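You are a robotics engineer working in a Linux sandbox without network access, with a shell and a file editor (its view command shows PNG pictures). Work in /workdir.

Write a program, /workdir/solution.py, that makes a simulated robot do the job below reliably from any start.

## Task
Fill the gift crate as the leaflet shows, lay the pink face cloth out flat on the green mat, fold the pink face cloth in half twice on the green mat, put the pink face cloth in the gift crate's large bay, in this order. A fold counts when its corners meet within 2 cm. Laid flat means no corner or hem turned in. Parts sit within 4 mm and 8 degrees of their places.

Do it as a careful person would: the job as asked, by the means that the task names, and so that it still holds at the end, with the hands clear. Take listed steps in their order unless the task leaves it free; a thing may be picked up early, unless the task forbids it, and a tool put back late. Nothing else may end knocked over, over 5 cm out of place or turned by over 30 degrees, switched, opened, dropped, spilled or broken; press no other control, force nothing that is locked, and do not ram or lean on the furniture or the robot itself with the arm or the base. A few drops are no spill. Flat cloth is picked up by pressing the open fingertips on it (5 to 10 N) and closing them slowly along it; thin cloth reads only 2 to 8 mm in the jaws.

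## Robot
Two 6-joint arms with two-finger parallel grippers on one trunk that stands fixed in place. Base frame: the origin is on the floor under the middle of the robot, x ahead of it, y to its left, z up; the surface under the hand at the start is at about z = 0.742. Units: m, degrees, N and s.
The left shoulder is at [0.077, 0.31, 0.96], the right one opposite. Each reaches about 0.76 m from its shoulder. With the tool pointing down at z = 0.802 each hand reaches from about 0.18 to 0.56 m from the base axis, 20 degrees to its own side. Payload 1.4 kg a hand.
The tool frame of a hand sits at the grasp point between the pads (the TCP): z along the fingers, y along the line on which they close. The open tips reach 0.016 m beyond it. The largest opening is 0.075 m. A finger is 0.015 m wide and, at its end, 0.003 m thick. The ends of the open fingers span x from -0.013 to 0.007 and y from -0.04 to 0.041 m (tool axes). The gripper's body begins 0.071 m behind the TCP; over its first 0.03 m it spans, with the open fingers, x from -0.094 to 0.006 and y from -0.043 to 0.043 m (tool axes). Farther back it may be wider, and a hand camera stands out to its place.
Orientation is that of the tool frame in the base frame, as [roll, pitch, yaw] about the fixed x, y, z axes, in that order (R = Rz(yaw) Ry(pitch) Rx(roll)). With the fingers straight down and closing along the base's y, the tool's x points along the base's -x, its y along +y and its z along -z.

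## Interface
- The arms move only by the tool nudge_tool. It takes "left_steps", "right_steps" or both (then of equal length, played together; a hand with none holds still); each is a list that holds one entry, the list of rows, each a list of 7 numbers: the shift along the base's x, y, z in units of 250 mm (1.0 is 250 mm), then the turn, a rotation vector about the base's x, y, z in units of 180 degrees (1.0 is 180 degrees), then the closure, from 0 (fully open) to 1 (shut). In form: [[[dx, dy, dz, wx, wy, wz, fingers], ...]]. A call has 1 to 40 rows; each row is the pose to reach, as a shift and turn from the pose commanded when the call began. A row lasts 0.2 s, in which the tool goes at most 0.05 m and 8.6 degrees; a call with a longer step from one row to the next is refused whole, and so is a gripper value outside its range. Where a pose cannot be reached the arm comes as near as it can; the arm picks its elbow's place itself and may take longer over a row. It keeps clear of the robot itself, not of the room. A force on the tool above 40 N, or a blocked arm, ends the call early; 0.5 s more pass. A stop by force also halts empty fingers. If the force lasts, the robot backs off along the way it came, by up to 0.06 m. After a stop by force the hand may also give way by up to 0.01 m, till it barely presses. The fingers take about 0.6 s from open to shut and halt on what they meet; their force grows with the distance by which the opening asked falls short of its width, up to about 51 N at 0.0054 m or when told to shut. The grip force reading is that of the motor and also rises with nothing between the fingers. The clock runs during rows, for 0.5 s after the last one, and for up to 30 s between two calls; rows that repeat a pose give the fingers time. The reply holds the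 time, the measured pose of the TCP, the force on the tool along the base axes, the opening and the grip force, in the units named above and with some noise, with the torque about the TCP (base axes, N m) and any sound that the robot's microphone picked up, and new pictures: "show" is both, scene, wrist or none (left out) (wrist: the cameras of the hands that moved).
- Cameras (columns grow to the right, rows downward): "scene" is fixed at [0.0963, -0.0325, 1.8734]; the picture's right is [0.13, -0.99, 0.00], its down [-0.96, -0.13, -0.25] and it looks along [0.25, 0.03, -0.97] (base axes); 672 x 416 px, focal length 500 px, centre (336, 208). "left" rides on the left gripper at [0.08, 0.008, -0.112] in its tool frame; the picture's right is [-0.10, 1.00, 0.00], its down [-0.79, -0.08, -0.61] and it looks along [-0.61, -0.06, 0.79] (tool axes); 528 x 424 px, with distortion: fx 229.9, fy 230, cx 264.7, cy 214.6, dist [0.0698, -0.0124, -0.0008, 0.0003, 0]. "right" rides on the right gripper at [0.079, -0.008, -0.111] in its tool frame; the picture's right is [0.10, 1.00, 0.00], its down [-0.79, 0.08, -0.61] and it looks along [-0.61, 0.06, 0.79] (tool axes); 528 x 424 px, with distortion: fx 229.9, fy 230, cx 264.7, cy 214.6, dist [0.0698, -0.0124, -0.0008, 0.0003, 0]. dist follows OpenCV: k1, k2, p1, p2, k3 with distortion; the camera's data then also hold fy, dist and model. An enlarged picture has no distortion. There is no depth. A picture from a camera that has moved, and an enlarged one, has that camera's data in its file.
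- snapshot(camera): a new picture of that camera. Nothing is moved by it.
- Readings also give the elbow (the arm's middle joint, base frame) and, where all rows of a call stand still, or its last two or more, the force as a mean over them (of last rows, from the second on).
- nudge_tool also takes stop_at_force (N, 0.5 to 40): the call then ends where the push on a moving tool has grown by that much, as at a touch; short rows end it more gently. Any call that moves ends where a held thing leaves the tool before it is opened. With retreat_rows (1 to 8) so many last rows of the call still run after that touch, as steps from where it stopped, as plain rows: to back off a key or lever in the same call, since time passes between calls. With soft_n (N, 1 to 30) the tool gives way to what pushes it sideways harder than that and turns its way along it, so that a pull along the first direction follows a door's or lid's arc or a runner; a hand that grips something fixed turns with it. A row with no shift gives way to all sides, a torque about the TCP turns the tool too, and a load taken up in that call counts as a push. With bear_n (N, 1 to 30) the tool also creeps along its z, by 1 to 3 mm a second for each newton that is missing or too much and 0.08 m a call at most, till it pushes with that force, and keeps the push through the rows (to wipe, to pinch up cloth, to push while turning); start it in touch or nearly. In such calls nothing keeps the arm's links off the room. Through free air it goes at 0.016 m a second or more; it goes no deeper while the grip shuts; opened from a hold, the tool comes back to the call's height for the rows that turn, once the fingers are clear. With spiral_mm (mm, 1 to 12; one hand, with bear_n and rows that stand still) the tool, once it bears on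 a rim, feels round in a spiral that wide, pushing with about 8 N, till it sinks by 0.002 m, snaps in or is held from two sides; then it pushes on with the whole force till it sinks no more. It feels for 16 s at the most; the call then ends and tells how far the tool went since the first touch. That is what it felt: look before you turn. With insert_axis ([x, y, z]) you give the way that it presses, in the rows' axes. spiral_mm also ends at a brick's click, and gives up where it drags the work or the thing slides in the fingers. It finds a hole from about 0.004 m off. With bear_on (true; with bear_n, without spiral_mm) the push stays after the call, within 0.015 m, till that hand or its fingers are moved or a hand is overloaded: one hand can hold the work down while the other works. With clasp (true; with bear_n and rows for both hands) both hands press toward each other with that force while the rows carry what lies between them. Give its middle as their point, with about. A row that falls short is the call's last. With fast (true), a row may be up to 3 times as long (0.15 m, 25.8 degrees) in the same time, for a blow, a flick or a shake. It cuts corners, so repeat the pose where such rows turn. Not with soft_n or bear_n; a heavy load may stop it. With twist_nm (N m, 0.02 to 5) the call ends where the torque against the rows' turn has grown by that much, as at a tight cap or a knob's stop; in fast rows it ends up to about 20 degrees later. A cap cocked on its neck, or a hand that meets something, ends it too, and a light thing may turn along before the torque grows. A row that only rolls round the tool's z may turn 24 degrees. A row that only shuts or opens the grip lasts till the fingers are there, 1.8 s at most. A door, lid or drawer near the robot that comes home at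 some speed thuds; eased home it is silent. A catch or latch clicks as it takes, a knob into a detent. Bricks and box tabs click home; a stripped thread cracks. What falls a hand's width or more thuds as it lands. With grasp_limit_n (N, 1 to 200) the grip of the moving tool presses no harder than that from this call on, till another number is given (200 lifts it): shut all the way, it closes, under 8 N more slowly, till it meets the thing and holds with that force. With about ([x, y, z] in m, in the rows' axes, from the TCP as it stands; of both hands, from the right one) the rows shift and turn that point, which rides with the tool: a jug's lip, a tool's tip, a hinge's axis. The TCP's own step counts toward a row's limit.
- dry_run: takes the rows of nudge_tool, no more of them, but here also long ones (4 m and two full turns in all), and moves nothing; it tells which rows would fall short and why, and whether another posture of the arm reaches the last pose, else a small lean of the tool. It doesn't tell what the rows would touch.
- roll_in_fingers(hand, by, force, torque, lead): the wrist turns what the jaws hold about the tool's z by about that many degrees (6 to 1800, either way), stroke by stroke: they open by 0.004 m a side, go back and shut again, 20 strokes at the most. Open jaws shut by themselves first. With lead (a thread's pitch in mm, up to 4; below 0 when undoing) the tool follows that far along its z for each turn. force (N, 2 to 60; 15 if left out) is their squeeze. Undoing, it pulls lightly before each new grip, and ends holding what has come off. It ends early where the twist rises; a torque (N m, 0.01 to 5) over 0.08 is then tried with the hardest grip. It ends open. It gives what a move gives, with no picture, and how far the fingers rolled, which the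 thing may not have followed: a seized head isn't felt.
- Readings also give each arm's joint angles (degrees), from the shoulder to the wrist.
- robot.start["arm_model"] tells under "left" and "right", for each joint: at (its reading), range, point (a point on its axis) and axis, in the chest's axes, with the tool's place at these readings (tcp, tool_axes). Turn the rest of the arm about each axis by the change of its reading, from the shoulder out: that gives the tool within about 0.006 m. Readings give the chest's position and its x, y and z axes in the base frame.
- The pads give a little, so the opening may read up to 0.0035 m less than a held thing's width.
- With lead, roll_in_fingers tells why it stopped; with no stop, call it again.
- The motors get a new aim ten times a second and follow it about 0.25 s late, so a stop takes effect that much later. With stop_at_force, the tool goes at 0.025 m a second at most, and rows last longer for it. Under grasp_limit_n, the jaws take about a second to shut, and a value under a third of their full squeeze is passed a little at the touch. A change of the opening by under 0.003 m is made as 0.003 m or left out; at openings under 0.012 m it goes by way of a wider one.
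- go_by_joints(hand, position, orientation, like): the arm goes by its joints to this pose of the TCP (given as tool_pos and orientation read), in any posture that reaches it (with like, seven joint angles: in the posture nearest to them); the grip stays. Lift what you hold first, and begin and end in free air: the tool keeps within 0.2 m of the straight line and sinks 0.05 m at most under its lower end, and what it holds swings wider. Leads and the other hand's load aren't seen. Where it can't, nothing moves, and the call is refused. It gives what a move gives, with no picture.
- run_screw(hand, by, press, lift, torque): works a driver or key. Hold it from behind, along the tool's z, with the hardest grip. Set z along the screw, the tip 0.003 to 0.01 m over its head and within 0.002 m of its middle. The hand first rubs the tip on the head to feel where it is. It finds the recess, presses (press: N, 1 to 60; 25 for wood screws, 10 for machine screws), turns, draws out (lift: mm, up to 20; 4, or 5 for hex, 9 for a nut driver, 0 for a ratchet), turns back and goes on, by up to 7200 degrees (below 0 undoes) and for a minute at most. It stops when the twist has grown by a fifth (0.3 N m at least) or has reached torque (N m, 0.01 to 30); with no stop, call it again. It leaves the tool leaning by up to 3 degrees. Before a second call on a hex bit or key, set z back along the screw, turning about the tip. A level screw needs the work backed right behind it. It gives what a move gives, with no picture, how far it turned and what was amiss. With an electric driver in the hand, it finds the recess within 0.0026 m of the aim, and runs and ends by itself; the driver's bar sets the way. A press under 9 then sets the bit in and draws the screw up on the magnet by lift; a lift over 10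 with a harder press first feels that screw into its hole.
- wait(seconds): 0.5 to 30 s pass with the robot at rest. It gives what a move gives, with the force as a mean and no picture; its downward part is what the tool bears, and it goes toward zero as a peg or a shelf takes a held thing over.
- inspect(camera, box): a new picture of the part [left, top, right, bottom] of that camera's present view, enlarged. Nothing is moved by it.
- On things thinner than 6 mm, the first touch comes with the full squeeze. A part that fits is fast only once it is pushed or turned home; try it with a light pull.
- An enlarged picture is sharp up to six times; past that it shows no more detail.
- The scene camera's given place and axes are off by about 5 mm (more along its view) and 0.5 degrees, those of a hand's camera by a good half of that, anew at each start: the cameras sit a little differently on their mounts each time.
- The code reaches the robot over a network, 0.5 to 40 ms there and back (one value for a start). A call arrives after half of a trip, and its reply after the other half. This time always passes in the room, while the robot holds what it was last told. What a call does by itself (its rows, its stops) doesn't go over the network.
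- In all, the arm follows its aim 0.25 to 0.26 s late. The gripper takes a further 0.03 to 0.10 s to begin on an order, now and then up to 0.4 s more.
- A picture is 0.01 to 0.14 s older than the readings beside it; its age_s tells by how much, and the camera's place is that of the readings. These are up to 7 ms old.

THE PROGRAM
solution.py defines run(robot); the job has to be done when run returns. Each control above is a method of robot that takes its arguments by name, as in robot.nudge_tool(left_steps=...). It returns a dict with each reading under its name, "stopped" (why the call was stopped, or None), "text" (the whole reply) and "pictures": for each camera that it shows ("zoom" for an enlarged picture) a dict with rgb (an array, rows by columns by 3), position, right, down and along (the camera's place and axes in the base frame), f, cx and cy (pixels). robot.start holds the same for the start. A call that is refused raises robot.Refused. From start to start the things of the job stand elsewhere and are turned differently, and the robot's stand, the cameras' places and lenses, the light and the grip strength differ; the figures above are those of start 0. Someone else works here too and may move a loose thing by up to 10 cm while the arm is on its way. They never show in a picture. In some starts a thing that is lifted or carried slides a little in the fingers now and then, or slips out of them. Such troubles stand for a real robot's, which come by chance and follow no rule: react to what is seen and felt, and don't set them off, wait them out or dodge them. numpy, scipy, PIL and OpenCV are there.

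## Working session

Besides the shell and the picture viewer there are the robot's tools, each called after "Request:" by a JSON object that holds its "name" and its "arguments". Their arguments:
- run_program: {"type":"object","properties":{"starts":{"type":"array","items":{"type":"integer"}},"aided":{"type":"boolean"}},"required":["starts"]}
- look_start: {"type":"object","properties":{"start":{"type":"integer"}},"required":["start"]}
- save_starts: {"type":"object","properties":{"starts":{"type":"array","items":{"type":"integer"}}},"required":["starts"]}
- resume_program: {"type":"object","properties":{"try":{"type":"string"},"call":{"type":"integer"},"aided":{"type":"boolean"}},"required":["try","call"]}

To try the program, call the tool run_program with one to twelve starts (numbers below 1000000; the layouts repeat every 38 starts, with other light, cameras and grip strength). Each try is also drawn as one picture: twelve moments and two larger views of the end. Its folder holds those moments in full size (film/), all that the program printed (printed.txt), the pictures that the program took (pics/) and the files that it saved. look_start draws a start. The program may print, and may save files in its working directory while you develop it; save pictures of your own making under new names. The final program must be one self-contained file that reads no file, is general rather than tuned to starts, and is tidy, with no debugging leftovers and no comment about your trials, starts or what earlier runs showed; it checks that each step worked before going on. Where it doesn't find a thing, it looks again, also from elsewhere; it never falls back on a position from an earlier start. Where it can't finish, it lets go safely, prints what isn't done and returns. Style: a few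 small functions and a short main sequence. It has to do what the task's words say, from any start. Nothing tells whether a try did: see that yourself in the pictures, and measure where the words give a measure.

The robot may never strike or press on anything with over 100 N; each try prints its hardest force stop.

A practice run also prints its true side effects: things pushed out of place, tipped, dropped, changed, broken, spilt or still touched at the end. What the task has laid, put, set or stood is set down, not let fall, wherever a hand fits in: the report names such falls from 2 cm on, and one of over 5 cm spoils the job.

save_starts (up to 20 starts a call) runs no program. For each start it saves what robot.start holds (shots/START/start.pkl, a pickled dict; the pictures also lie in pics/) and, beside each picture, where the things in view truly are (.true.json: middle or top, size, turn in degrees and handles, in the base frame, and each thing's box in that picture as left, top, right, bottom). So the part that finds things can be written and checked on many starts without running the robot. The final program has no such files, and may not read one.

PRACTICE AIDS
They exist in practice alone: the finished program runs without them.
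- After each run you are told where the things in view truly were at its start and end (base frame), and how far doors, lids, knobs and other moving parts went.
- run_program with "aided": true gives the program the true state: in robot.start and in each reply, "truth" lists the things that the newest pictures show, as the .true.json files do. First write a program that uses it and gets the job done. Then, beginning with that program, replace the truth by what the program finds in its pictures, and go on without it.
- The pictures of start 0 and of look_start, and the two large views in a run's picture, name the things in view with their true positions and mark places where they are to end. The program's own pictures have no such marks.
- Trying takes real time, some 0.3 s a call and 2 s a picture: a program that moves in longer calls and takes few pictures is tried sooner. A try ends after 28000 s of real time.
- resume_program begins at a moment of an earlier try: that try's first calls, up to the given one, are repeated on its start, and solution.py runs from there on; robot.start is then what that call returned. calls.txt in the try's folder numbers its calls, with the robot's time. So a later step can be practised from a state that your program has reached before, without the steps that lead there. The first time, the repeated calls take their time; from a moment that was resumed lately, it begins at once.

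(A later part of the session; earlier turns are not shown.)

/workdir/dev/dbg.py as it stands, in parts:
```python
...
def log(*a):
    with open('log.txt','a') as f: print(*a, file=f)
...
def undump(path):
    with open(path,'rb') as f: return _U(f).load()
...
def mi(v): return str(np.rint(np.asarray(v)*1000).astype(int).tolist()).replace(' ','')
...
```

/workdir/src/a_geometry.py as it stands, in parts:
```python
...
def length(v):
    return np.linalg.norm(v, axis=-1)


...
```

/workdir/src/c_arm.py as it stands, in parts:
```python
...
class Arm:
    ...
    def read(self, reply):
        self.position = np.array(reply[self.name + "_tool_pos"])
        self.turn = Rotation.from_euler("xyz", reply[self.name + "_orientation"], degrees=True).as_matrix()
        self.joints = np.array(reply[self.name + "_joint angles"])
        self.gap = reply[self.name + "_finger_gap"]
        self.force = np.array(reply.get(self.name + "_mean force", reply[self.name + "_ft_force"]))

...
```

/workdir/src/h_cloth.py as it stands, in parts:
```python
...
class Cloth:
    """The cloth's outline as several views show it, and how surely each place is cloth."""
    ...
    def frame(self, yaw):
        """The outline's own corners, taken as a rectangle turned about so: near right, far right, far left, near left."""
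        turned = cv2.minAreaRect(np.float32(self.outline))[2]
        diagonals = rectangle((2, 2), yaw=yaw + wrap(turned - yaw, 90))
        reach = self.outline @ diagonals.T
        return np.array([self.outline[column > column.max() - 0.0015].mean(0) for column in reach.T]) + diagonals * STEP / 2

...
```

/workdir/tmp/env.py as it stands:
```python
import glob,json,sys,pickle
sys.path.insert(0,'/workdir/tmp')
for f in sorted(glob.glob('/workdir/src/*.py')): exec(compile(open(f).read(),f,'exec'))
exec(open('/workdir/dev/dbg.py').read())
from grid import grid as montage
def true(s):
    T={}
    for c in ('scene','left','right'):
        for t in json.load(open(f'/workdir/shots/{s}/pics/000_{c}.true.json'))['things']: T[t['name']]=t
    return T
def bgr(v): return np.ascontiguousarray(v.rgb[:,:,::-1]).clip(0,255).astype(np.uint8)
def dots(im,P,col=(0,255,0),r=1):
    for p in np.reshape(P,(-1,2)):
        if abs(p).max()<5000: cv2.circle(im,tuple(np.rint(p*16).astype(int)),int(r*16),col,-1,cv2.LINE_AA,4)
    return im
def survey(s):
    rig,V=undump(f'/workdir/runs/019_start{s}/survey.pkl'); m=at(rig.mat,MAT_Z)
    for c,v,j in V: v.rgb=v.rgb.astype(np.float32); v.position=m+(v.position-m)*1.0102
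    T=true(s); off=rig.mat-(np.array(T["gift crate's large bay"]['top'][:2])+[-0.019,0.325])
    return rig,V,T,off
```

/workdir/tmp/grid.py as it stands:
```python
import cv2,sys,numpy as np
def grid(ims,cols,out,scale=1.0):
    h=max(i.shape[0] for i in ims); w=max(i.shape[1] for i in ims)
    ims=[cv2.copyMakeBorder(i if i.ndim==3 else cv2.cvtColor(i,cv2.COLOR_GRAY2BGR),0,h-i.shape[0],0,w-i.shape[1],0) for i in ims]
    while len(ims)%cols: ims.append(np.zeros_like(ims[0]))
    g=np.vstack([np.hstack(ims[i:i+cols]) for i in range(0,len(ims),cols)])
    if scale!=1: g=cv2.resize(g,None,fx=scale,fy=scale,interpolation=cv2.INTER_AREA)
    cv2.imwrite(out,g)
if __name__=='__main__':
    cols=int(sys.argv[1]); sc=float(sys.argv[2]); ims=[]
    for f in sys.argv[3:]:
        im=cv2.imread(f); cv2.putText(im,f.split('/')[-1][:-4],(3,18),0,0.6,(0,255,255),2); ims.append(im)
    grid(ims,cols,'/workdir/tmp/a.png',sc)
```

```bash
cd /workdir && cat src/f_bench.py src/g_parts.py
```

```text
# ---------------------------------------------------------------- what is known of the table

STANDING = np.array([0.007, 0.007, 0.0015, 0.7, 0.7, 5])  # doubts about a pose: m along and degrees about its axes
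LOOSE, FIXED = np.array([0.003, 0.003, 0.003, 3, 3, 3]), np.array([0.0002, 0.0002, 0.0002, 0.1, 0.1, 0.1])


class Bench:
    """The crate, the parts, and the free room that the latest pictures show between other things."""

    def __init__(self, rig):
        self.rig, self.parts, self.crate = rig, leaflet_parts(), None
        self.seated, self.maps = [], []

    def others(self, part):
        return [other for other in self.parts if other is not part and other.position is not None]

    def apart_from(self, view, part):
        """A view without the other parts that may hide this one."""
        far = np.inf if part is None or part.position is None else length(part.position - view.position) + 0.03
        return view.without([piece for other in self.others(part) for piece in other.pieces
                             if length(other.position - view.position) < far and not (
                                 other in self.seated and part is not None and part.place[2] > other.place[2])])

    def note_room(self, view):
        """Keep how far each pixel is from anything that is neither table, mat, hand nor part."""
        view = self.apart_from(view, None)
        ground = np.uint8(is_ground(view.tint(cv2.GaussianBlur(view.rgb, (0, 0), 1.0))) > 0.3)
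        ground = cv2.morphologyEx(ground | view.hidden, cv2.MORPH_OPEN, disc(view.f / 60))
        self.maps = self.maps[-9:] + [(replace(view, rgb=ground), cv2.distanceTransform(ground, cv2.DIST_L2, 3))]

    def room(self, points, part):
        """How far these points are at least from everything but this part."""
        seen = np.full(points.shape[:-1], -1.0)
        for view, distances in self.maps:
            pixels, depth = view.project(points), (points - view.position) @ view.axes[:, 2]
            seen = np.where(view.shows(pixels), np.maximum(seen, view.sample(distances, pixels) * depth / view.f), seen)
        high = np.minimum(points[..., 2] - SAFE_Z + 0.01, self.rig.off_leaflets(points))
        over_crate = (abs((points - self.crate.position) @ self.crate.axes)[..., :2] < CRATE_SIZE / 2 + 0.02).all(-1)
        room = np.where(over_crate, 3 * (points[..., 2] - INSERT_Z + 0.006), np.maximum(np.where(seen < 0, 0.012, seen), high))
        return np.min([room] + [other.distance(points) for other in self.others(part)], 0)

    def survey(self, wanted, attempt=0):
        """Look round for these parts, by the fixed camera and the left hand, then also by the right hand."""
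        rig, views = self.rig, []
        lane = at([rig.on_mat(x, y) for x in (-0.15, 0.05, 0.3) for y in (0.15, 0.36)] + [rig.on_mat(-0.1, 0)], MAT_Z)
        middle = at([rig.on_mat(x, y) for x in (-0.17, 0.15) for y in (0.15, -0.2, -0.42)], MAT_Z)
        for arm, points, count in ((rig.left, lane, 4), (rig.right, middle, 3)):
            rig.park(rig.other(arm))
            views += [rig.look(arm.name) for _ in tour(rig, arm, points, count, apart=35 + 10 * attempt)]
        views.append(rig.look("scene", np.r_[lane, middle]))
        for part in wanted:
            part.position = None
        for part in wanted:
            spot(part, [self.apart_from(view, part) for view in views], rig.on_mat(0.05, 0.05), 0.48)
        self.crate = spot_crate([self.apart_from(view, None) for view in views[-4:]], rig.on_mat(0, -0.2), 0.5) or self.crate
        for view in views:
            self.note_room(view)

    def refit(self, view, part, spread=STANDING):
        """Correct a part's pose by a view. Returns whether it is there."""
        view = self.apart_from(view, part)
        found, fit = fit_part(view, part, spread)
        part.fit = fit
        if is_shown(view, found, fit):
            part.position, part.axes = found.position, found.axes
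            return True
        return False

    def has_left(self, view, part, spread):
        """Whether a part's outline, its foot aside, lies clearly better elsewhere than within this doubt."""
        view, foot = self.apart_from(view, part), 0.011 * (part.place[2] < INSERT_Z)
        (here, near), (there, free) = (fit_part(view, part, doubt, foot) for doubt in (spread, LOOSE))
        part.fit = near
        note(self.rig, f'  left? {near.score:.2f} {free.score:.2f} {mm(there.position - here.position)} {np.degrees(rotvec(there.axes @ here.axes.T)).round(1)}', view, here)
        return near.share < 0.4 or (free.score > near.score + 0.15 and length(there.position - here.position) > 0.0012)

    def refit_crate(self, view, shift=0.004):
        """Correct the crate's pose by a view, and with it that of the parts in it. Returns whether it is there."""
        guess = Crate(self.crate.position, level(self.crate.axes))
        crate, fit = guess.fitted(self.apart_from(view, None), (shift, shift, 0.002, 0.7, 0.7, 300 * shift))
        self.fit = fit
        if fit.met.sum() < 50 or fit.share < 0.6:
            return False
        self.crate = crate
        for part in self.seated:
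            part.position, part.axes = crate.place(part.place), crate.axes
        return True


# ---------------------------------------------------------------- filling the crate

PAD = np.array([-0.002, 0.0, 0.008])  # the middle of the finger pads, in tool axes
ROOMY = 0.018


@dataclass
class Grasp:
    """A tool's pose in a part's frame, and the opening with which it comes and goes."""
    offset: np.ndarray
    turn: np.ndarray
    opening: float

    def on(self, position, axes):
        return position + axes @ self.offset, axes @ self.turn


@dataclass
class Plan:
    """How a hand takes a part, where it stands it, and how much room (m) that leaves."""
    score: float
    arm: Arm
    grasp: Grasp
    held: Grasp
    position: np.ndarray
    axes: np.ndarray


def grasps(part, leans):
    """Ways to take a standing part, cheapest first: the cost, the grasp as the fingers close, and as they then hold it."""
    found = []
    for lean, spare in itertools.product(leans, (0.024, 0.013)):
        opening = min(part.size[0] + spare, OPEN)
        if part.is_round:
            ways = itertools.product(np.arange(0, 360, 15 if lean < 45 else 7.5), [0], [0], [0] if lean < 45 else [0, -0.006])
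        elif len(leans) > 1 and opening == OPEN:
            ways = itertools.product((90, -90), (0, -12, 12, -22, 22), (0, -12, 12), (0, -0.02, 0.02))
        else:
            ways = itertools.product((90, -90), [0], [0], [0])
        for yaw, askew, roll, along in ways:
            turn = fingers_down(yaw, lean)
            held = Grasp(at(along * heading(yaw), part.grip) - turn @ PAD, turn, opening)
            twist = spin(askew) @ rot(np.radians(roll) * at(heading(yaw), 0))
            pad = held.offset + turn @ PAD
            closing = Grasp(pad - twist @ turn @ PAD, twist @ turn, opening)
            cost = (1e-4 * abs(lean) + 2e-4 * abs(askew) + 5e-4 * abs(roll) + 0.2 * (0.024 - spare)
                    + abs(along) * (0.7 if part.is_round else 0.1))
            found.append((cost, closing, held))
    return sorted(found, key=lambda way: way[0])


def ease(bench, arm, part, grasp, position, axes):
    """The room (m) that a hand has for this grasp of a part at this pose, less a toll for nearing the joints' limits."""
    tool, turn = grasp.on(position, axes)
    if arm.slack(tool, turn) < -8:
        return -1.0
    read = bench.rig.reading(arm, tool, turn)
    slack = min(arm.slack(*read), arm.slack(read[0] + 0.04 * UP, read[1]))
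    points, radii = hand_points(tool, turn, grasp.opening)
    room = min((bench.room(points + np.multiply.outer([0, 0.02, 0.045], UP)[:, None], part) - radii).min(),
               2 * ((points[:, 2] - radii).min() - TABLE_Z) + 0.006, 0.7 * off_stand(*read, grasp.opening) + 0.002, ROOMY)
    return room - 0.0007 * max(9 - slack, 0) - 0.004 * max(-slack, 0) - 1e-5 * abs(arm.inverse(*read)[6])


def best_plan(bench, arm, part, leans, position, yaws):
    """The easiest way for a hand to take a part and stand it at a position, turned to one of these yaws."""
    best, known = Plan(-1.0, arm, None, None, position, None), {}
    for cost, closing, held in grasps(part, leans):
        if ROOMY - cost <= best.score:
            break
        taking = ease(bench, arm, part, closing, part.position, level(part.axes))
        for axes in map(spin, yaws if taking - cost > best.score else []):
            key = np.rint(1000 * np.r_[(axes @ held.turn).ravel(), axes @ held.offset, held.opening]).astype(int).tobytes()
            if key not in known:
                known[key] = ease(bench, arm, part, held, position, axes)
            score = min(taking, known[key]) - cost + 0.2 * (max(taking, known[key]) - ROOMY)
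            if score > best.score:
                best = Plan(score, arm, closing, held, position, axes)
    return best


def crate_plan(bench, part):
    """How the right hand puts a part in its place."""
    yaws = bearing(bench.crate.axes[:, 0]) + np.arange(0, 360, 15 if part.is_round else 180)
    return best_plan(bench, bench.rig.right, part, [0], bench.crate.place(part.place), yaws)


def relay_places(bench, part):
    """Level, free places that both hands reach, the roomiest first."""
    rig = bench.rig
    points = grid(np.array([0.4, 0.0]), 0.3, 0.015).reshape(-1, 2)
    beyond = rig.off_mat(points)
    points = at(points, np.where(beyond < 0, MAT_Z, TABLE_Z))
    right, left = (length(points[:, :2] - arm.base[:2]) for arm in (rig.right, rig.left))
    score = (np.minimum(bench.room(points + 0.004 * UP, part), max(part.size[:2]) / 2 + 0.03)
             - 0.15 * np.maximum(left - 0.45, 0) - np.maximum(right - 0.45, 0) - 0.5 * np.maximum(0.25 - points[:, 0], 0)
             - (abs(beyond) < max(part.size[:2]) / 2 + 0.004) - 0.001 * (left + right))
    places = []
    for i in np.argsort(-score)[:150]:
        if all(length(points[i] - place) > 0.04 for place in places):
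            places.append(points[i])
    return places[:4]


def relay_plan(bench, part):
    """How the left hand brings a part to where the right hand can take it."""
    plans = []
    for place in relay_places(bench, part):
        yaws = bearing(part.axes[:, 0]) + np.arange(0, 360, 15)
        if not part.is_round:
            grasp = [held for _, _, held in grasps(part, [0])]
            eases = np.array([max(ease(bench, bench.rig.right, part, one, place, spin(yaw)) for one in grasp) for yaw in yaws])
            yaws = yaws[eases > eases.max() - 0.003]
        plans.append(best_plan(bench, bench.rig.left, part, (-10, 0, 10, 20, 30, 38, 45, 50, 54, 58), place, yaws))
        if plans[-1].score > 0.008:
            break
    return max(plans, key=lambda plan: plan.score)


def lower(rig, arm, depth, force=5):
    """Go straight down till the hand meets something. Returns how much of the depth is left."""
    end = arm.position - depth * UP
    for limit in (force, 2 * force):
        start = arm.position[2]
        stopped = rig.shift(arm, end - arm.position, stop_at_force=limit)
        if not stopped or arm.position[2] - end[2] < 0.004 or start - arm.position[2] < 0.001:
            break
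    return arm.position[2] - end[2]


def holds(arm, part):
    return abs(arm.gap - part.size[0] + 0.002) < 0.006


def let_go(rig, arm, opening, rise):
    rig.fingers(arm, opening, rows=3)
    rig.shift(arm, rise * UP)


def take(bench, part, plan):
    """Pick a part up. Returns how it sits in the hand, or None if it was missed or has been moved."""
    rig, arm, grasp = bench.rig, plan.arm, plan.grasp
    expected, axes, rise = part.position, level(part.axes), part.size[2] - part.grip + 0.04
    rig.park(rig.other(arm))
    rig.travel(arm, *grasp.on(expected + rise * UP, axes), grasp.opening)
    view = rig.look(arm.name)
    there = bench.refit(view, part)
    note(rig, f'hover {there} {mm(part.position - expected)}', view, part)
    if not there or length(part.position - expected) > 0.015:
        part.position = None
        spot(part, [bench.apart_from(view, part)], expected, 0.13)
        return None
    axes = axes if part.is_round else level(part.axes)
    tool, turn = grasp.on(part.position, axes)
    rig.settle({arm: Goal(tool + (rise - 0.025) * UP, turn)}, 0.002)
    rig.go(arm, tool, turn, stop_at_force=8)
    short = rig.pose(arm)[0][2] - tool[2]
    if short > 0.004:
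        short = lower(rig, arm, short, 8)
    note(rig, 'down %s' % mm(rig.pose(arm)[0] - tool), None, None)
    if short < 0.007:
        rig.fingers(arm, 0, rows=4)
    if not holds(arm, part) or arm.opening > 0:
        let_go(rig, arm, grasp.opening, rise)
        return None
    now, now_turn = rig.pose(arm)
    offset = plan.held.offset + plan.held.turn @ ((now - tool) @ turn * [1, 0, 1])
    return Grasp(offset, plan.held.turn, grasp.opening)


def in_hand(rig, arm, part, grasp):
    """Take a held part's pose from the hand's."""
    tool, turn = rig.pose(arm)
    part.axes = turn @ grasp.turn.T
    part.position = tool - part.axes @ grasp.offset


def look_at_held(bench, arm, part, grasp, enlarged=False):
    """A view of a held part, which gets the pose that this grasp gives it."""
    in_hand(bench.rig, arm, part, grasp)
    frame = block(np.add(part.size[:2], 0.03), 0, part.size[2]) @ part.axes.T + part.position
    view = bench.rig.look(arm.name, frame if enlarged else None)
    if not holds(arm, part):
        raise Trouble(f"the {part.name} slipped out of the fingers")
    in_hand(bench.rig, arm, part, grasp)
    return view


def measured_hold(bench, arm, part, grasp):
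    """The grasp as an enlarged picture shows it."""
    view = bench.apart_from(look_at_held(bench, arm, part, grasp, enlarged=True), part)
    found, fit = fit_part(view, part, LOOSE * ([1, 1, 1, 0.05, 0.05, 0.01] if part.is_round else 1))
    for spread in (LOOSE, 3 * LOOSE):
        slid, better = fit_part(view, part, spread) if fit.score < 0.85 else (found, fit)
        if better.score > fit.score + 0.12:
            found, fit = slid, better
    if is_shown(view, found, fit):
        part.position, part.axes = found.position, found.axes
    tool, turn = bench.rig.pose(arm)
    new = Grasp(part.axes.T @ (tool - part.position), part.axes.T @ turn, grasp.opening)
    part.fit = fit
    note(bench.rig, f'held {mm(new.offset - grasp.offset)} {np.degrees(rotvec(new.turn @ grasp.turn.T)).round(1)}', view, part)
    return new


def carry(bench, arm, part, grasp, position, axes):
    """Take a held part over everything on the table to this pose."""
    tool, turn = grasp.on(position, axes)
    hang = position[2] - lowest(tool, turn)
    bench.rig.travel(arm, tool, turn, floor=SAFE_Z - min(hang, 0), speed=0.18)


def stand(bench, part, plan, grasp):
    """Set a held part down on the table."""
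    rig, arm = bench.rig, plan.arm
    axes = level(plan.axes @ plan.held.turn @ grasp.turn.T)
    carry(bench, arm, part, grasp, plan.position + 0.03 * UP, axes)
    grasp = measured_hold(bench, arm, part, grasp)
    rig.settle({arm: Goal(*grasp.on(plan.position + 0.01 * UP, axes))}, 0.002)
    left = lower(rig, arm, 0.015)
    tool, turn = rig.pose(arm)
    part.axes = level(turn @ grasp.turn.T)
    part.position = at(tool - part.axes @ grasp.offset, plan.position[2])
    note(rig, f'stood left {left:.4f}', None, part)
    let_go(rig, arm, grasp.opening, part.size[2] - part.grip + 0.03)


def aim(bench, arm, part, grasp):
    """Look at a held part over its place. Returns its way there, or None if it has slid in the fingers."""
    view = look_at_held(bench, arm, part, grasp)
    if not (bench.refit_crate(view, 0.003) or bench.refit_crate(view, 0.02)):
        raise Trouble("the crate is not where it was")
    way = bench.crate.place(part.place) - part.position
    note(bench.rig, f' aim {mm(way)} crate {bench.fit.met.sum()} {bench.fit.share:.2f} z {bench.crate.position[2]:.4f} f {arm.force.round(0)}', None, None)
    return None if bench.has_left(view, part, FIXED) else way


def lower_in(bench, arm, part, grasp, yaw):
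    """Lower a held part into its place, correcting by sight on the way down. Returns whether it is home."""
    rig, depth = bench.rig, max(INSERT_Z - part.place[2], 0)
    for height in (0.02, 0.006, 0.003, 0.003, 0.003, 0.003):
        axes = bench.crate.axes @ spin(yaw) if height > 0.003 else part.axes
        tool, turn = grasp.on(bench.crate.place(part.place) + (depth + height) * UP, axes)
        rig.move({arm: [Goal(tool + max(height, 0.005) * UP, turn), Goal(tool)]}, 0.1,
                 **({"stop_at_force": 12} if height < 0.02 else {}))
        way = aim(bench, arm, part, grasp)
        if way is None:
            return False
        if -way[2] < depth + 0.007 and length(way[:2]) < (0.0007 if depth else 0.0015):
            break
    for _ in range(3):
        before = way[2]
        rig.shift(arm, way * [0.5, 0.5, 1] - 0.001 * UP, stop_at_force=10)
        way = aim(bench, arm, part, grasp)
        if way is None or way[2] > -0.001 or way[2] < before + 0.001:
            break
    return way is not None and way[2] > -0.0055 and length(way[:2]) < 0.003


def insert(bench, part, plan, grasp):
    """Put a held part in its place in the crate."""
    rig, arm = bench.rig, plan.arm
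    yaw = bearing((plan.axes @ plan.held.turn @ grasp.turn.T)[:, 0]) - bearing(bench.crate.axes[:, 0])
    yaw = yaw if part.is_round else 180 * round(yaw / 180)
    for _ in range(4):
        carry(bench, arm, part, grasp, bench.crate.place(part.place + [0.09, 0, 0.05]), bench.crate.axes @ spin(yaw))
        grasp = measured_hold(bench, arm, part, grasp)
        if lower_in(bench, arm, part, grasp, yaw):
            break
    let_go(rig, arm, min(grasp.opening, part.size[0] + 0.01), part.size[2] - part.grip + 0.03)


def is_seated(bench, arm, part):
    """Whether the hand's camera shows a part in its place."""
    view = bench.rig.look(arm.name)
    bench.refit_crate(view)
    part.position, part.axes = bench.crate.place(part.place), bench.crate.axes
    return not bench.has_left(view, part, (0.001, 0.001, 0.0007, 0.5, 0.5, 1))


def make_room_at_crate(bench):
    """Where the crate stands too close to the robot for the hand to fit in between, ease it a little farther off."""
    rig, arm, moved = bench.rig, bench.rig.right, 0.0
    for _ in range(3):
        turn = bench.crate.axes @ fingers_down(-90)
        lack = 0.006 - off_stand(*rig.reading(arm, bench.crate.place(at(POCKET, 0.78)), turn), 0.068)
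        if lack < 0.002 or moved > 0.033:
            return
        before, ahead = bench.crate.position, bench.crate.axes[:, 0]
        start = bench.crate.place(np.array([0.112, 0, 0.757 + TIP]))
        rig.park(rig.left)
        rig.travel(arm, start + 0.03 * UP, bench.crate.axes @ fingers_down(0), 0.05)
        if not bench.refit_crate(rig.look(arm.name), 0.01):
            return
        push = min(lack + 0.004, 0.038 - moved)
        start = bench.crate.place(np.array([0.112, 0, 0.757 + TIP]))
        rig.go(arm, start, stop_at_force=10)
        rig.go(arm, start + (0.016 + push) * ahead, stop_at_force=15)
        rig.move({arm: [Goal(start + push * ahead), Goal(start + push * ahead + 0.06 * UP - 0.05 * ahead)]}, 0.1)
        bench.crate.position = before + push * ahead
        ok = bench.refit_crate(rig.look(arm.name), 0.01)
        moved += (bench.crate.position - before) @ ahead
        note(rig, f'crate lack {lack:.4f} moved {moved:.4f} {ok}', None, None)


def put_in_crate(bench, part):
    """One step on a part's way: to where the right hand reaches it, or from there into its place."""
    plan = crate_plan(bench, part)
    direct = plan.score > 0.004 or (plan.score > -0.01 and bench.rig.right.distance(part.position) < 0.47)
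    if not direct:
        plan = relay_plan(bench, part)
    note(bench.rig, f'PLAN {part.name} {plan.arm.name} {plan.score:.4f} at {mm(plan.position)} ' + (plan.grasp and f'yaw {bearing(-(part.axes @ plan.grasp.turn)[:, 0]):.0f}->{bearing(-(plan.axes @ plan.grasp.turn)[:, 0]):.0f} lean {np.degrees(np.arccos(-plan.grasp.turn[2, 2])):.0f} gap {plan.grasp.opening}' or ''), None, None)
    if plan.grasp is None:
        raise Trouble(f"the {part.name} is out of reach")
    grasp = take(bench, part, plan)
    if grasp and direct:
        insert(bench, part, plan, grasp)
        if is_seated(bench, plan.arm, part):
            bench.seated.append(part)
    elif grasp:
        stand(bench, part, plan, grasp)


def fill_crate(bench):
    bench.survey(bench.parts)
    make_room_at_crate(bench)
    for part in bench.parts:
        for attempt in range(6):
            if part.position is None:
                bench.survey([other for other in bench.parts if other not in bench.seated], attempt)
            elif part not in bench.seated:
                put_in_crate(bench, part)
        if part not in bench.seated:
            raise Trouble(f"the {part.name} is not in its place")
```

```bash
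cd /workdir
cat > tmp/w2.py <<'E'
exec(open('/workdir/tmp/env.py').read())
class R(Rig):
    def __init__(s,mat): s.mat=mat; s.mat_yaw=0.0
for f in sorted(glob.glob('runs/02[89]_start*/c*.pkl')):
    mat,views,T=undump(f); t=T['pink face cloth']; o=t['lies_open']; c=np.array(t['own_corners'])[:,:2]+mat-np.array(T['green mat']['top'][:2])
    d=length(c[:,None]-c[None]); 
    lay=1 if o>0.97 else 2 if (0.48<o<0.6 and np.sort(d[np.triu_indices(4,1)])[1]<0.03) else 4 if d.max()<0.04 and abs(c[0,1]-mat[1])<0.2 else 0
    if not lay: continue
    for v in views: v.rgb=v.rgb.astype(np.float32)
    try: cl=Cloth(R(mat),views,lay,c.mean(0))
    except Exception as e: continue
    q=cl.frame(0)
    if lay==1: e=[q[i]-c[length(c-q[i]).argmin()] for i in range(4)]
    elif lay==2:
        r=c[c[:,1]<c[:,1].mean()]; l=c[c[:,1]>c[:,1].mean()]; e=[q[0]-r.min(0),q[3]-[l[:,0].min(),l[:,1].max()]]
    else: e=[q[0]-c.min(0)]
    print(f[5:-4],lay,mi(e))
E
python3 tmp/w2.py
```

```text
028_start1/c058 1 [[1,-1],[1,0],[0,0],[2,-3]]
028_start1/c091 2 [[0,4],[5,-2]]
028_start1/c119 4 [[1,3]]
028_start23/c058 1 [[-1,0],[3,1],[0,1],[0,-5]]
028_start23/c090 2 [[-1,1],[2,-3]]
028_start23/c116 4 [[-1,3]]
028_start33/c065 1 [[1,-1],[1,-1],[2,0],[1,-1]]
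028_start5/c058 1 [[1,-1],[3,2],[2,-1],[0,-3]]
028_start5/c091 2 [[2,7],[2,7]]
028_start5/c119 4 [[6,5]]
029_start1/c055 1 [[0,-1],[2,1],[2,0],[2,0]]
029_start1/c089 2 [[0,4],[9,-3]]
029_start1/c118 4 [[2,1]]
029_start23/c057 1 [[1,0],[2,0],[1,-1],[0,-2]]
029_start23/c090 2 [[1,1],[7,-2]]
029_start23/c118 4 [[2,2]]
029_start5/c057 1 [[1,-1],[0,0],[2,0],[0,-1]]
029_start5/c089 2 [[6,2],[8,-3]]
029_start5/c116 4 [[5,1]]
029_start5/c136 4 [[1,27]]
029_start5/c151 4 [[3,5]]
029_start9/c057 1 [[0,0],[2,0],[1,-1],[2,-3]]
029_start9/c091 2 [[2,3],[3,-18]]
029_start9/c120 4 [[4,1]]
```

```bash
cd /workdir && cat > tmp/w3.py <<'E'
exec(open('/workdir/tmp/env.py').read())
import re
def tips(l): return {a:np.array(eval(v)) for a,v in re.findall(r' ([lr]) (\[[-\d,]+\]) f',l)}
for d in sys.argv[1:]:
    L=open(d+'/log.txt').read().split('\n'); i=[k for k,l in enumerate(L) if 'STATE flat' in l]
    if not i: continue
    i=i[0]; n=int(L[i].split()[-1]); mat,views,T=undump(f'{d}/c{n:03d}.pkl'); off=mat-np.array(T['green mat']['top'][:2])
    c=(np.array(T['pink face cloth']['own_corners'])[:,:2]+off)*1000
    m=c.mean(0); pick=lambda sx,sy:c[((c-m)@[sx,sy]).argmax()]; NR,FR,FL,NL=pick(-1,-1),pick(1,-1),pick(1,1),pick(-1,1)
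    R=L[i:]; g=lambda w,k=0:[l for l in R if l.startswith(w)][k]
    t,s,e=tips(g(' touch')),tips(g(' shut')),tips(g(' draw')); print(d[5:],g('  film open')[12:60])
    for a,F,N in (('l',FL,NL),('r',FR,NR)): print('  ',a,'touch',(t[a][:2]-F).round(),'shut',(s[a][:2]-F).round(),'end',(e[a][:2]-N).round(),e[a][2])
    try:
        t,s,e=tips(g(' touch',1)),tips(g(' shut',1)),tips(g(' draw',1)); a=list(t)[0]; print('  2',a,'touch',(t[a][:2]-NL).round(),'shut',(s[a][:2]-NL).round(),'end',(e[a][:2]-NR).round(),e[a][2],'edge',(NL-NR).round(),g('  film open',1)[22:66])
    except Exception: pass
E
python3 tmp/w3.py runs/029_start* runs/028_start*
```

```text
029_start1 0.52 0.761 30[-9,-11] 21[0,-8] 01[12,265] 32[3,2
   l touch [-11. -18.] shut [-22. -23.] end [ 25. -28.] 764
   r touch [-7. 19.] shut [-17.  25.] end [27. 15.] 764
  2 l touch [ 65. -24.] shut [ 66. -43.] end [64. 31.] 779 edge [  7. 267.]  30[-9,-7] 21[-4,-8] 01[3,-3] 32[-2,-2] c1[2
029_start23 0.52 0.76 30[-7,-8] 21[-9,-2] 01[9,267] 32[11,26
   l touch [-10. -17.] shut [-20. -22.] end [ 26. -26.] 764
   r touch [-11.  17.] shut [-21.  24.] end [28. 14.] 767
  2 r touch [ 68. -20.] shut [ 67. -34.] end [59. 24.] 777 edge [  7. 266.]  30[-6,-10] 21[-11,-3] 01[-10,-4] 32[-5,-11]
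029_start5 0.52 0.761 30[-9,-8] 21[-9,-2] 01[21,266] 32[21,
   l touch [ -8. -18.] shut [-19. -23.] end [ 23. -32.] 763
   r touch [-10.  19.] shut [-20.  25.] end [26. 13.] 766
  2 r touch [ 66. -25.] shut [ 67. -41.] end [60. 28.] 775 edge [ 17. 266.]  30[-7,-15] 21[-11,-2] 01[-10,-4] 32[-6,-17]
029_start9 0.54 0.76 30[-20,-14] 21[-9,-11] 01[4,264] 32[-7
   l touch [-12. -17.] shut [-20. -20.] end [ 22. -34.] 765
   r touch [-5. 19.] shut [-15.  25.] end [27. 14.] 764
  2 l touch [ 57. -31.] shut [ 60. -51.] end [65. 30.] 779 edge [  9. 268.]  30[-17,-45] 21[-12,-11] 01[8,20] 32[3,-14] Traceback (most recent call last):
  File "/workdir/tmp/w3.py", line 11, in <module>
    t,s,e=tips(g(' touch')),tips(g(' shut')),tips(g(' draw')); print(d[5:],g('  film open')[12:60])
                                                                           ~^^^^^^^^^^^^^^^
  File "/workdir/tmp/w3.py", line 10, in <lambda>
    R=L[i:]; g=lambda w,k=0:[l for l in R if l.startswith(w)][k]
                            ~~~~~~~~~~~~~~~~~~~~~~~~~~~~~~~~~^^^
IndexError: list index out of range
```

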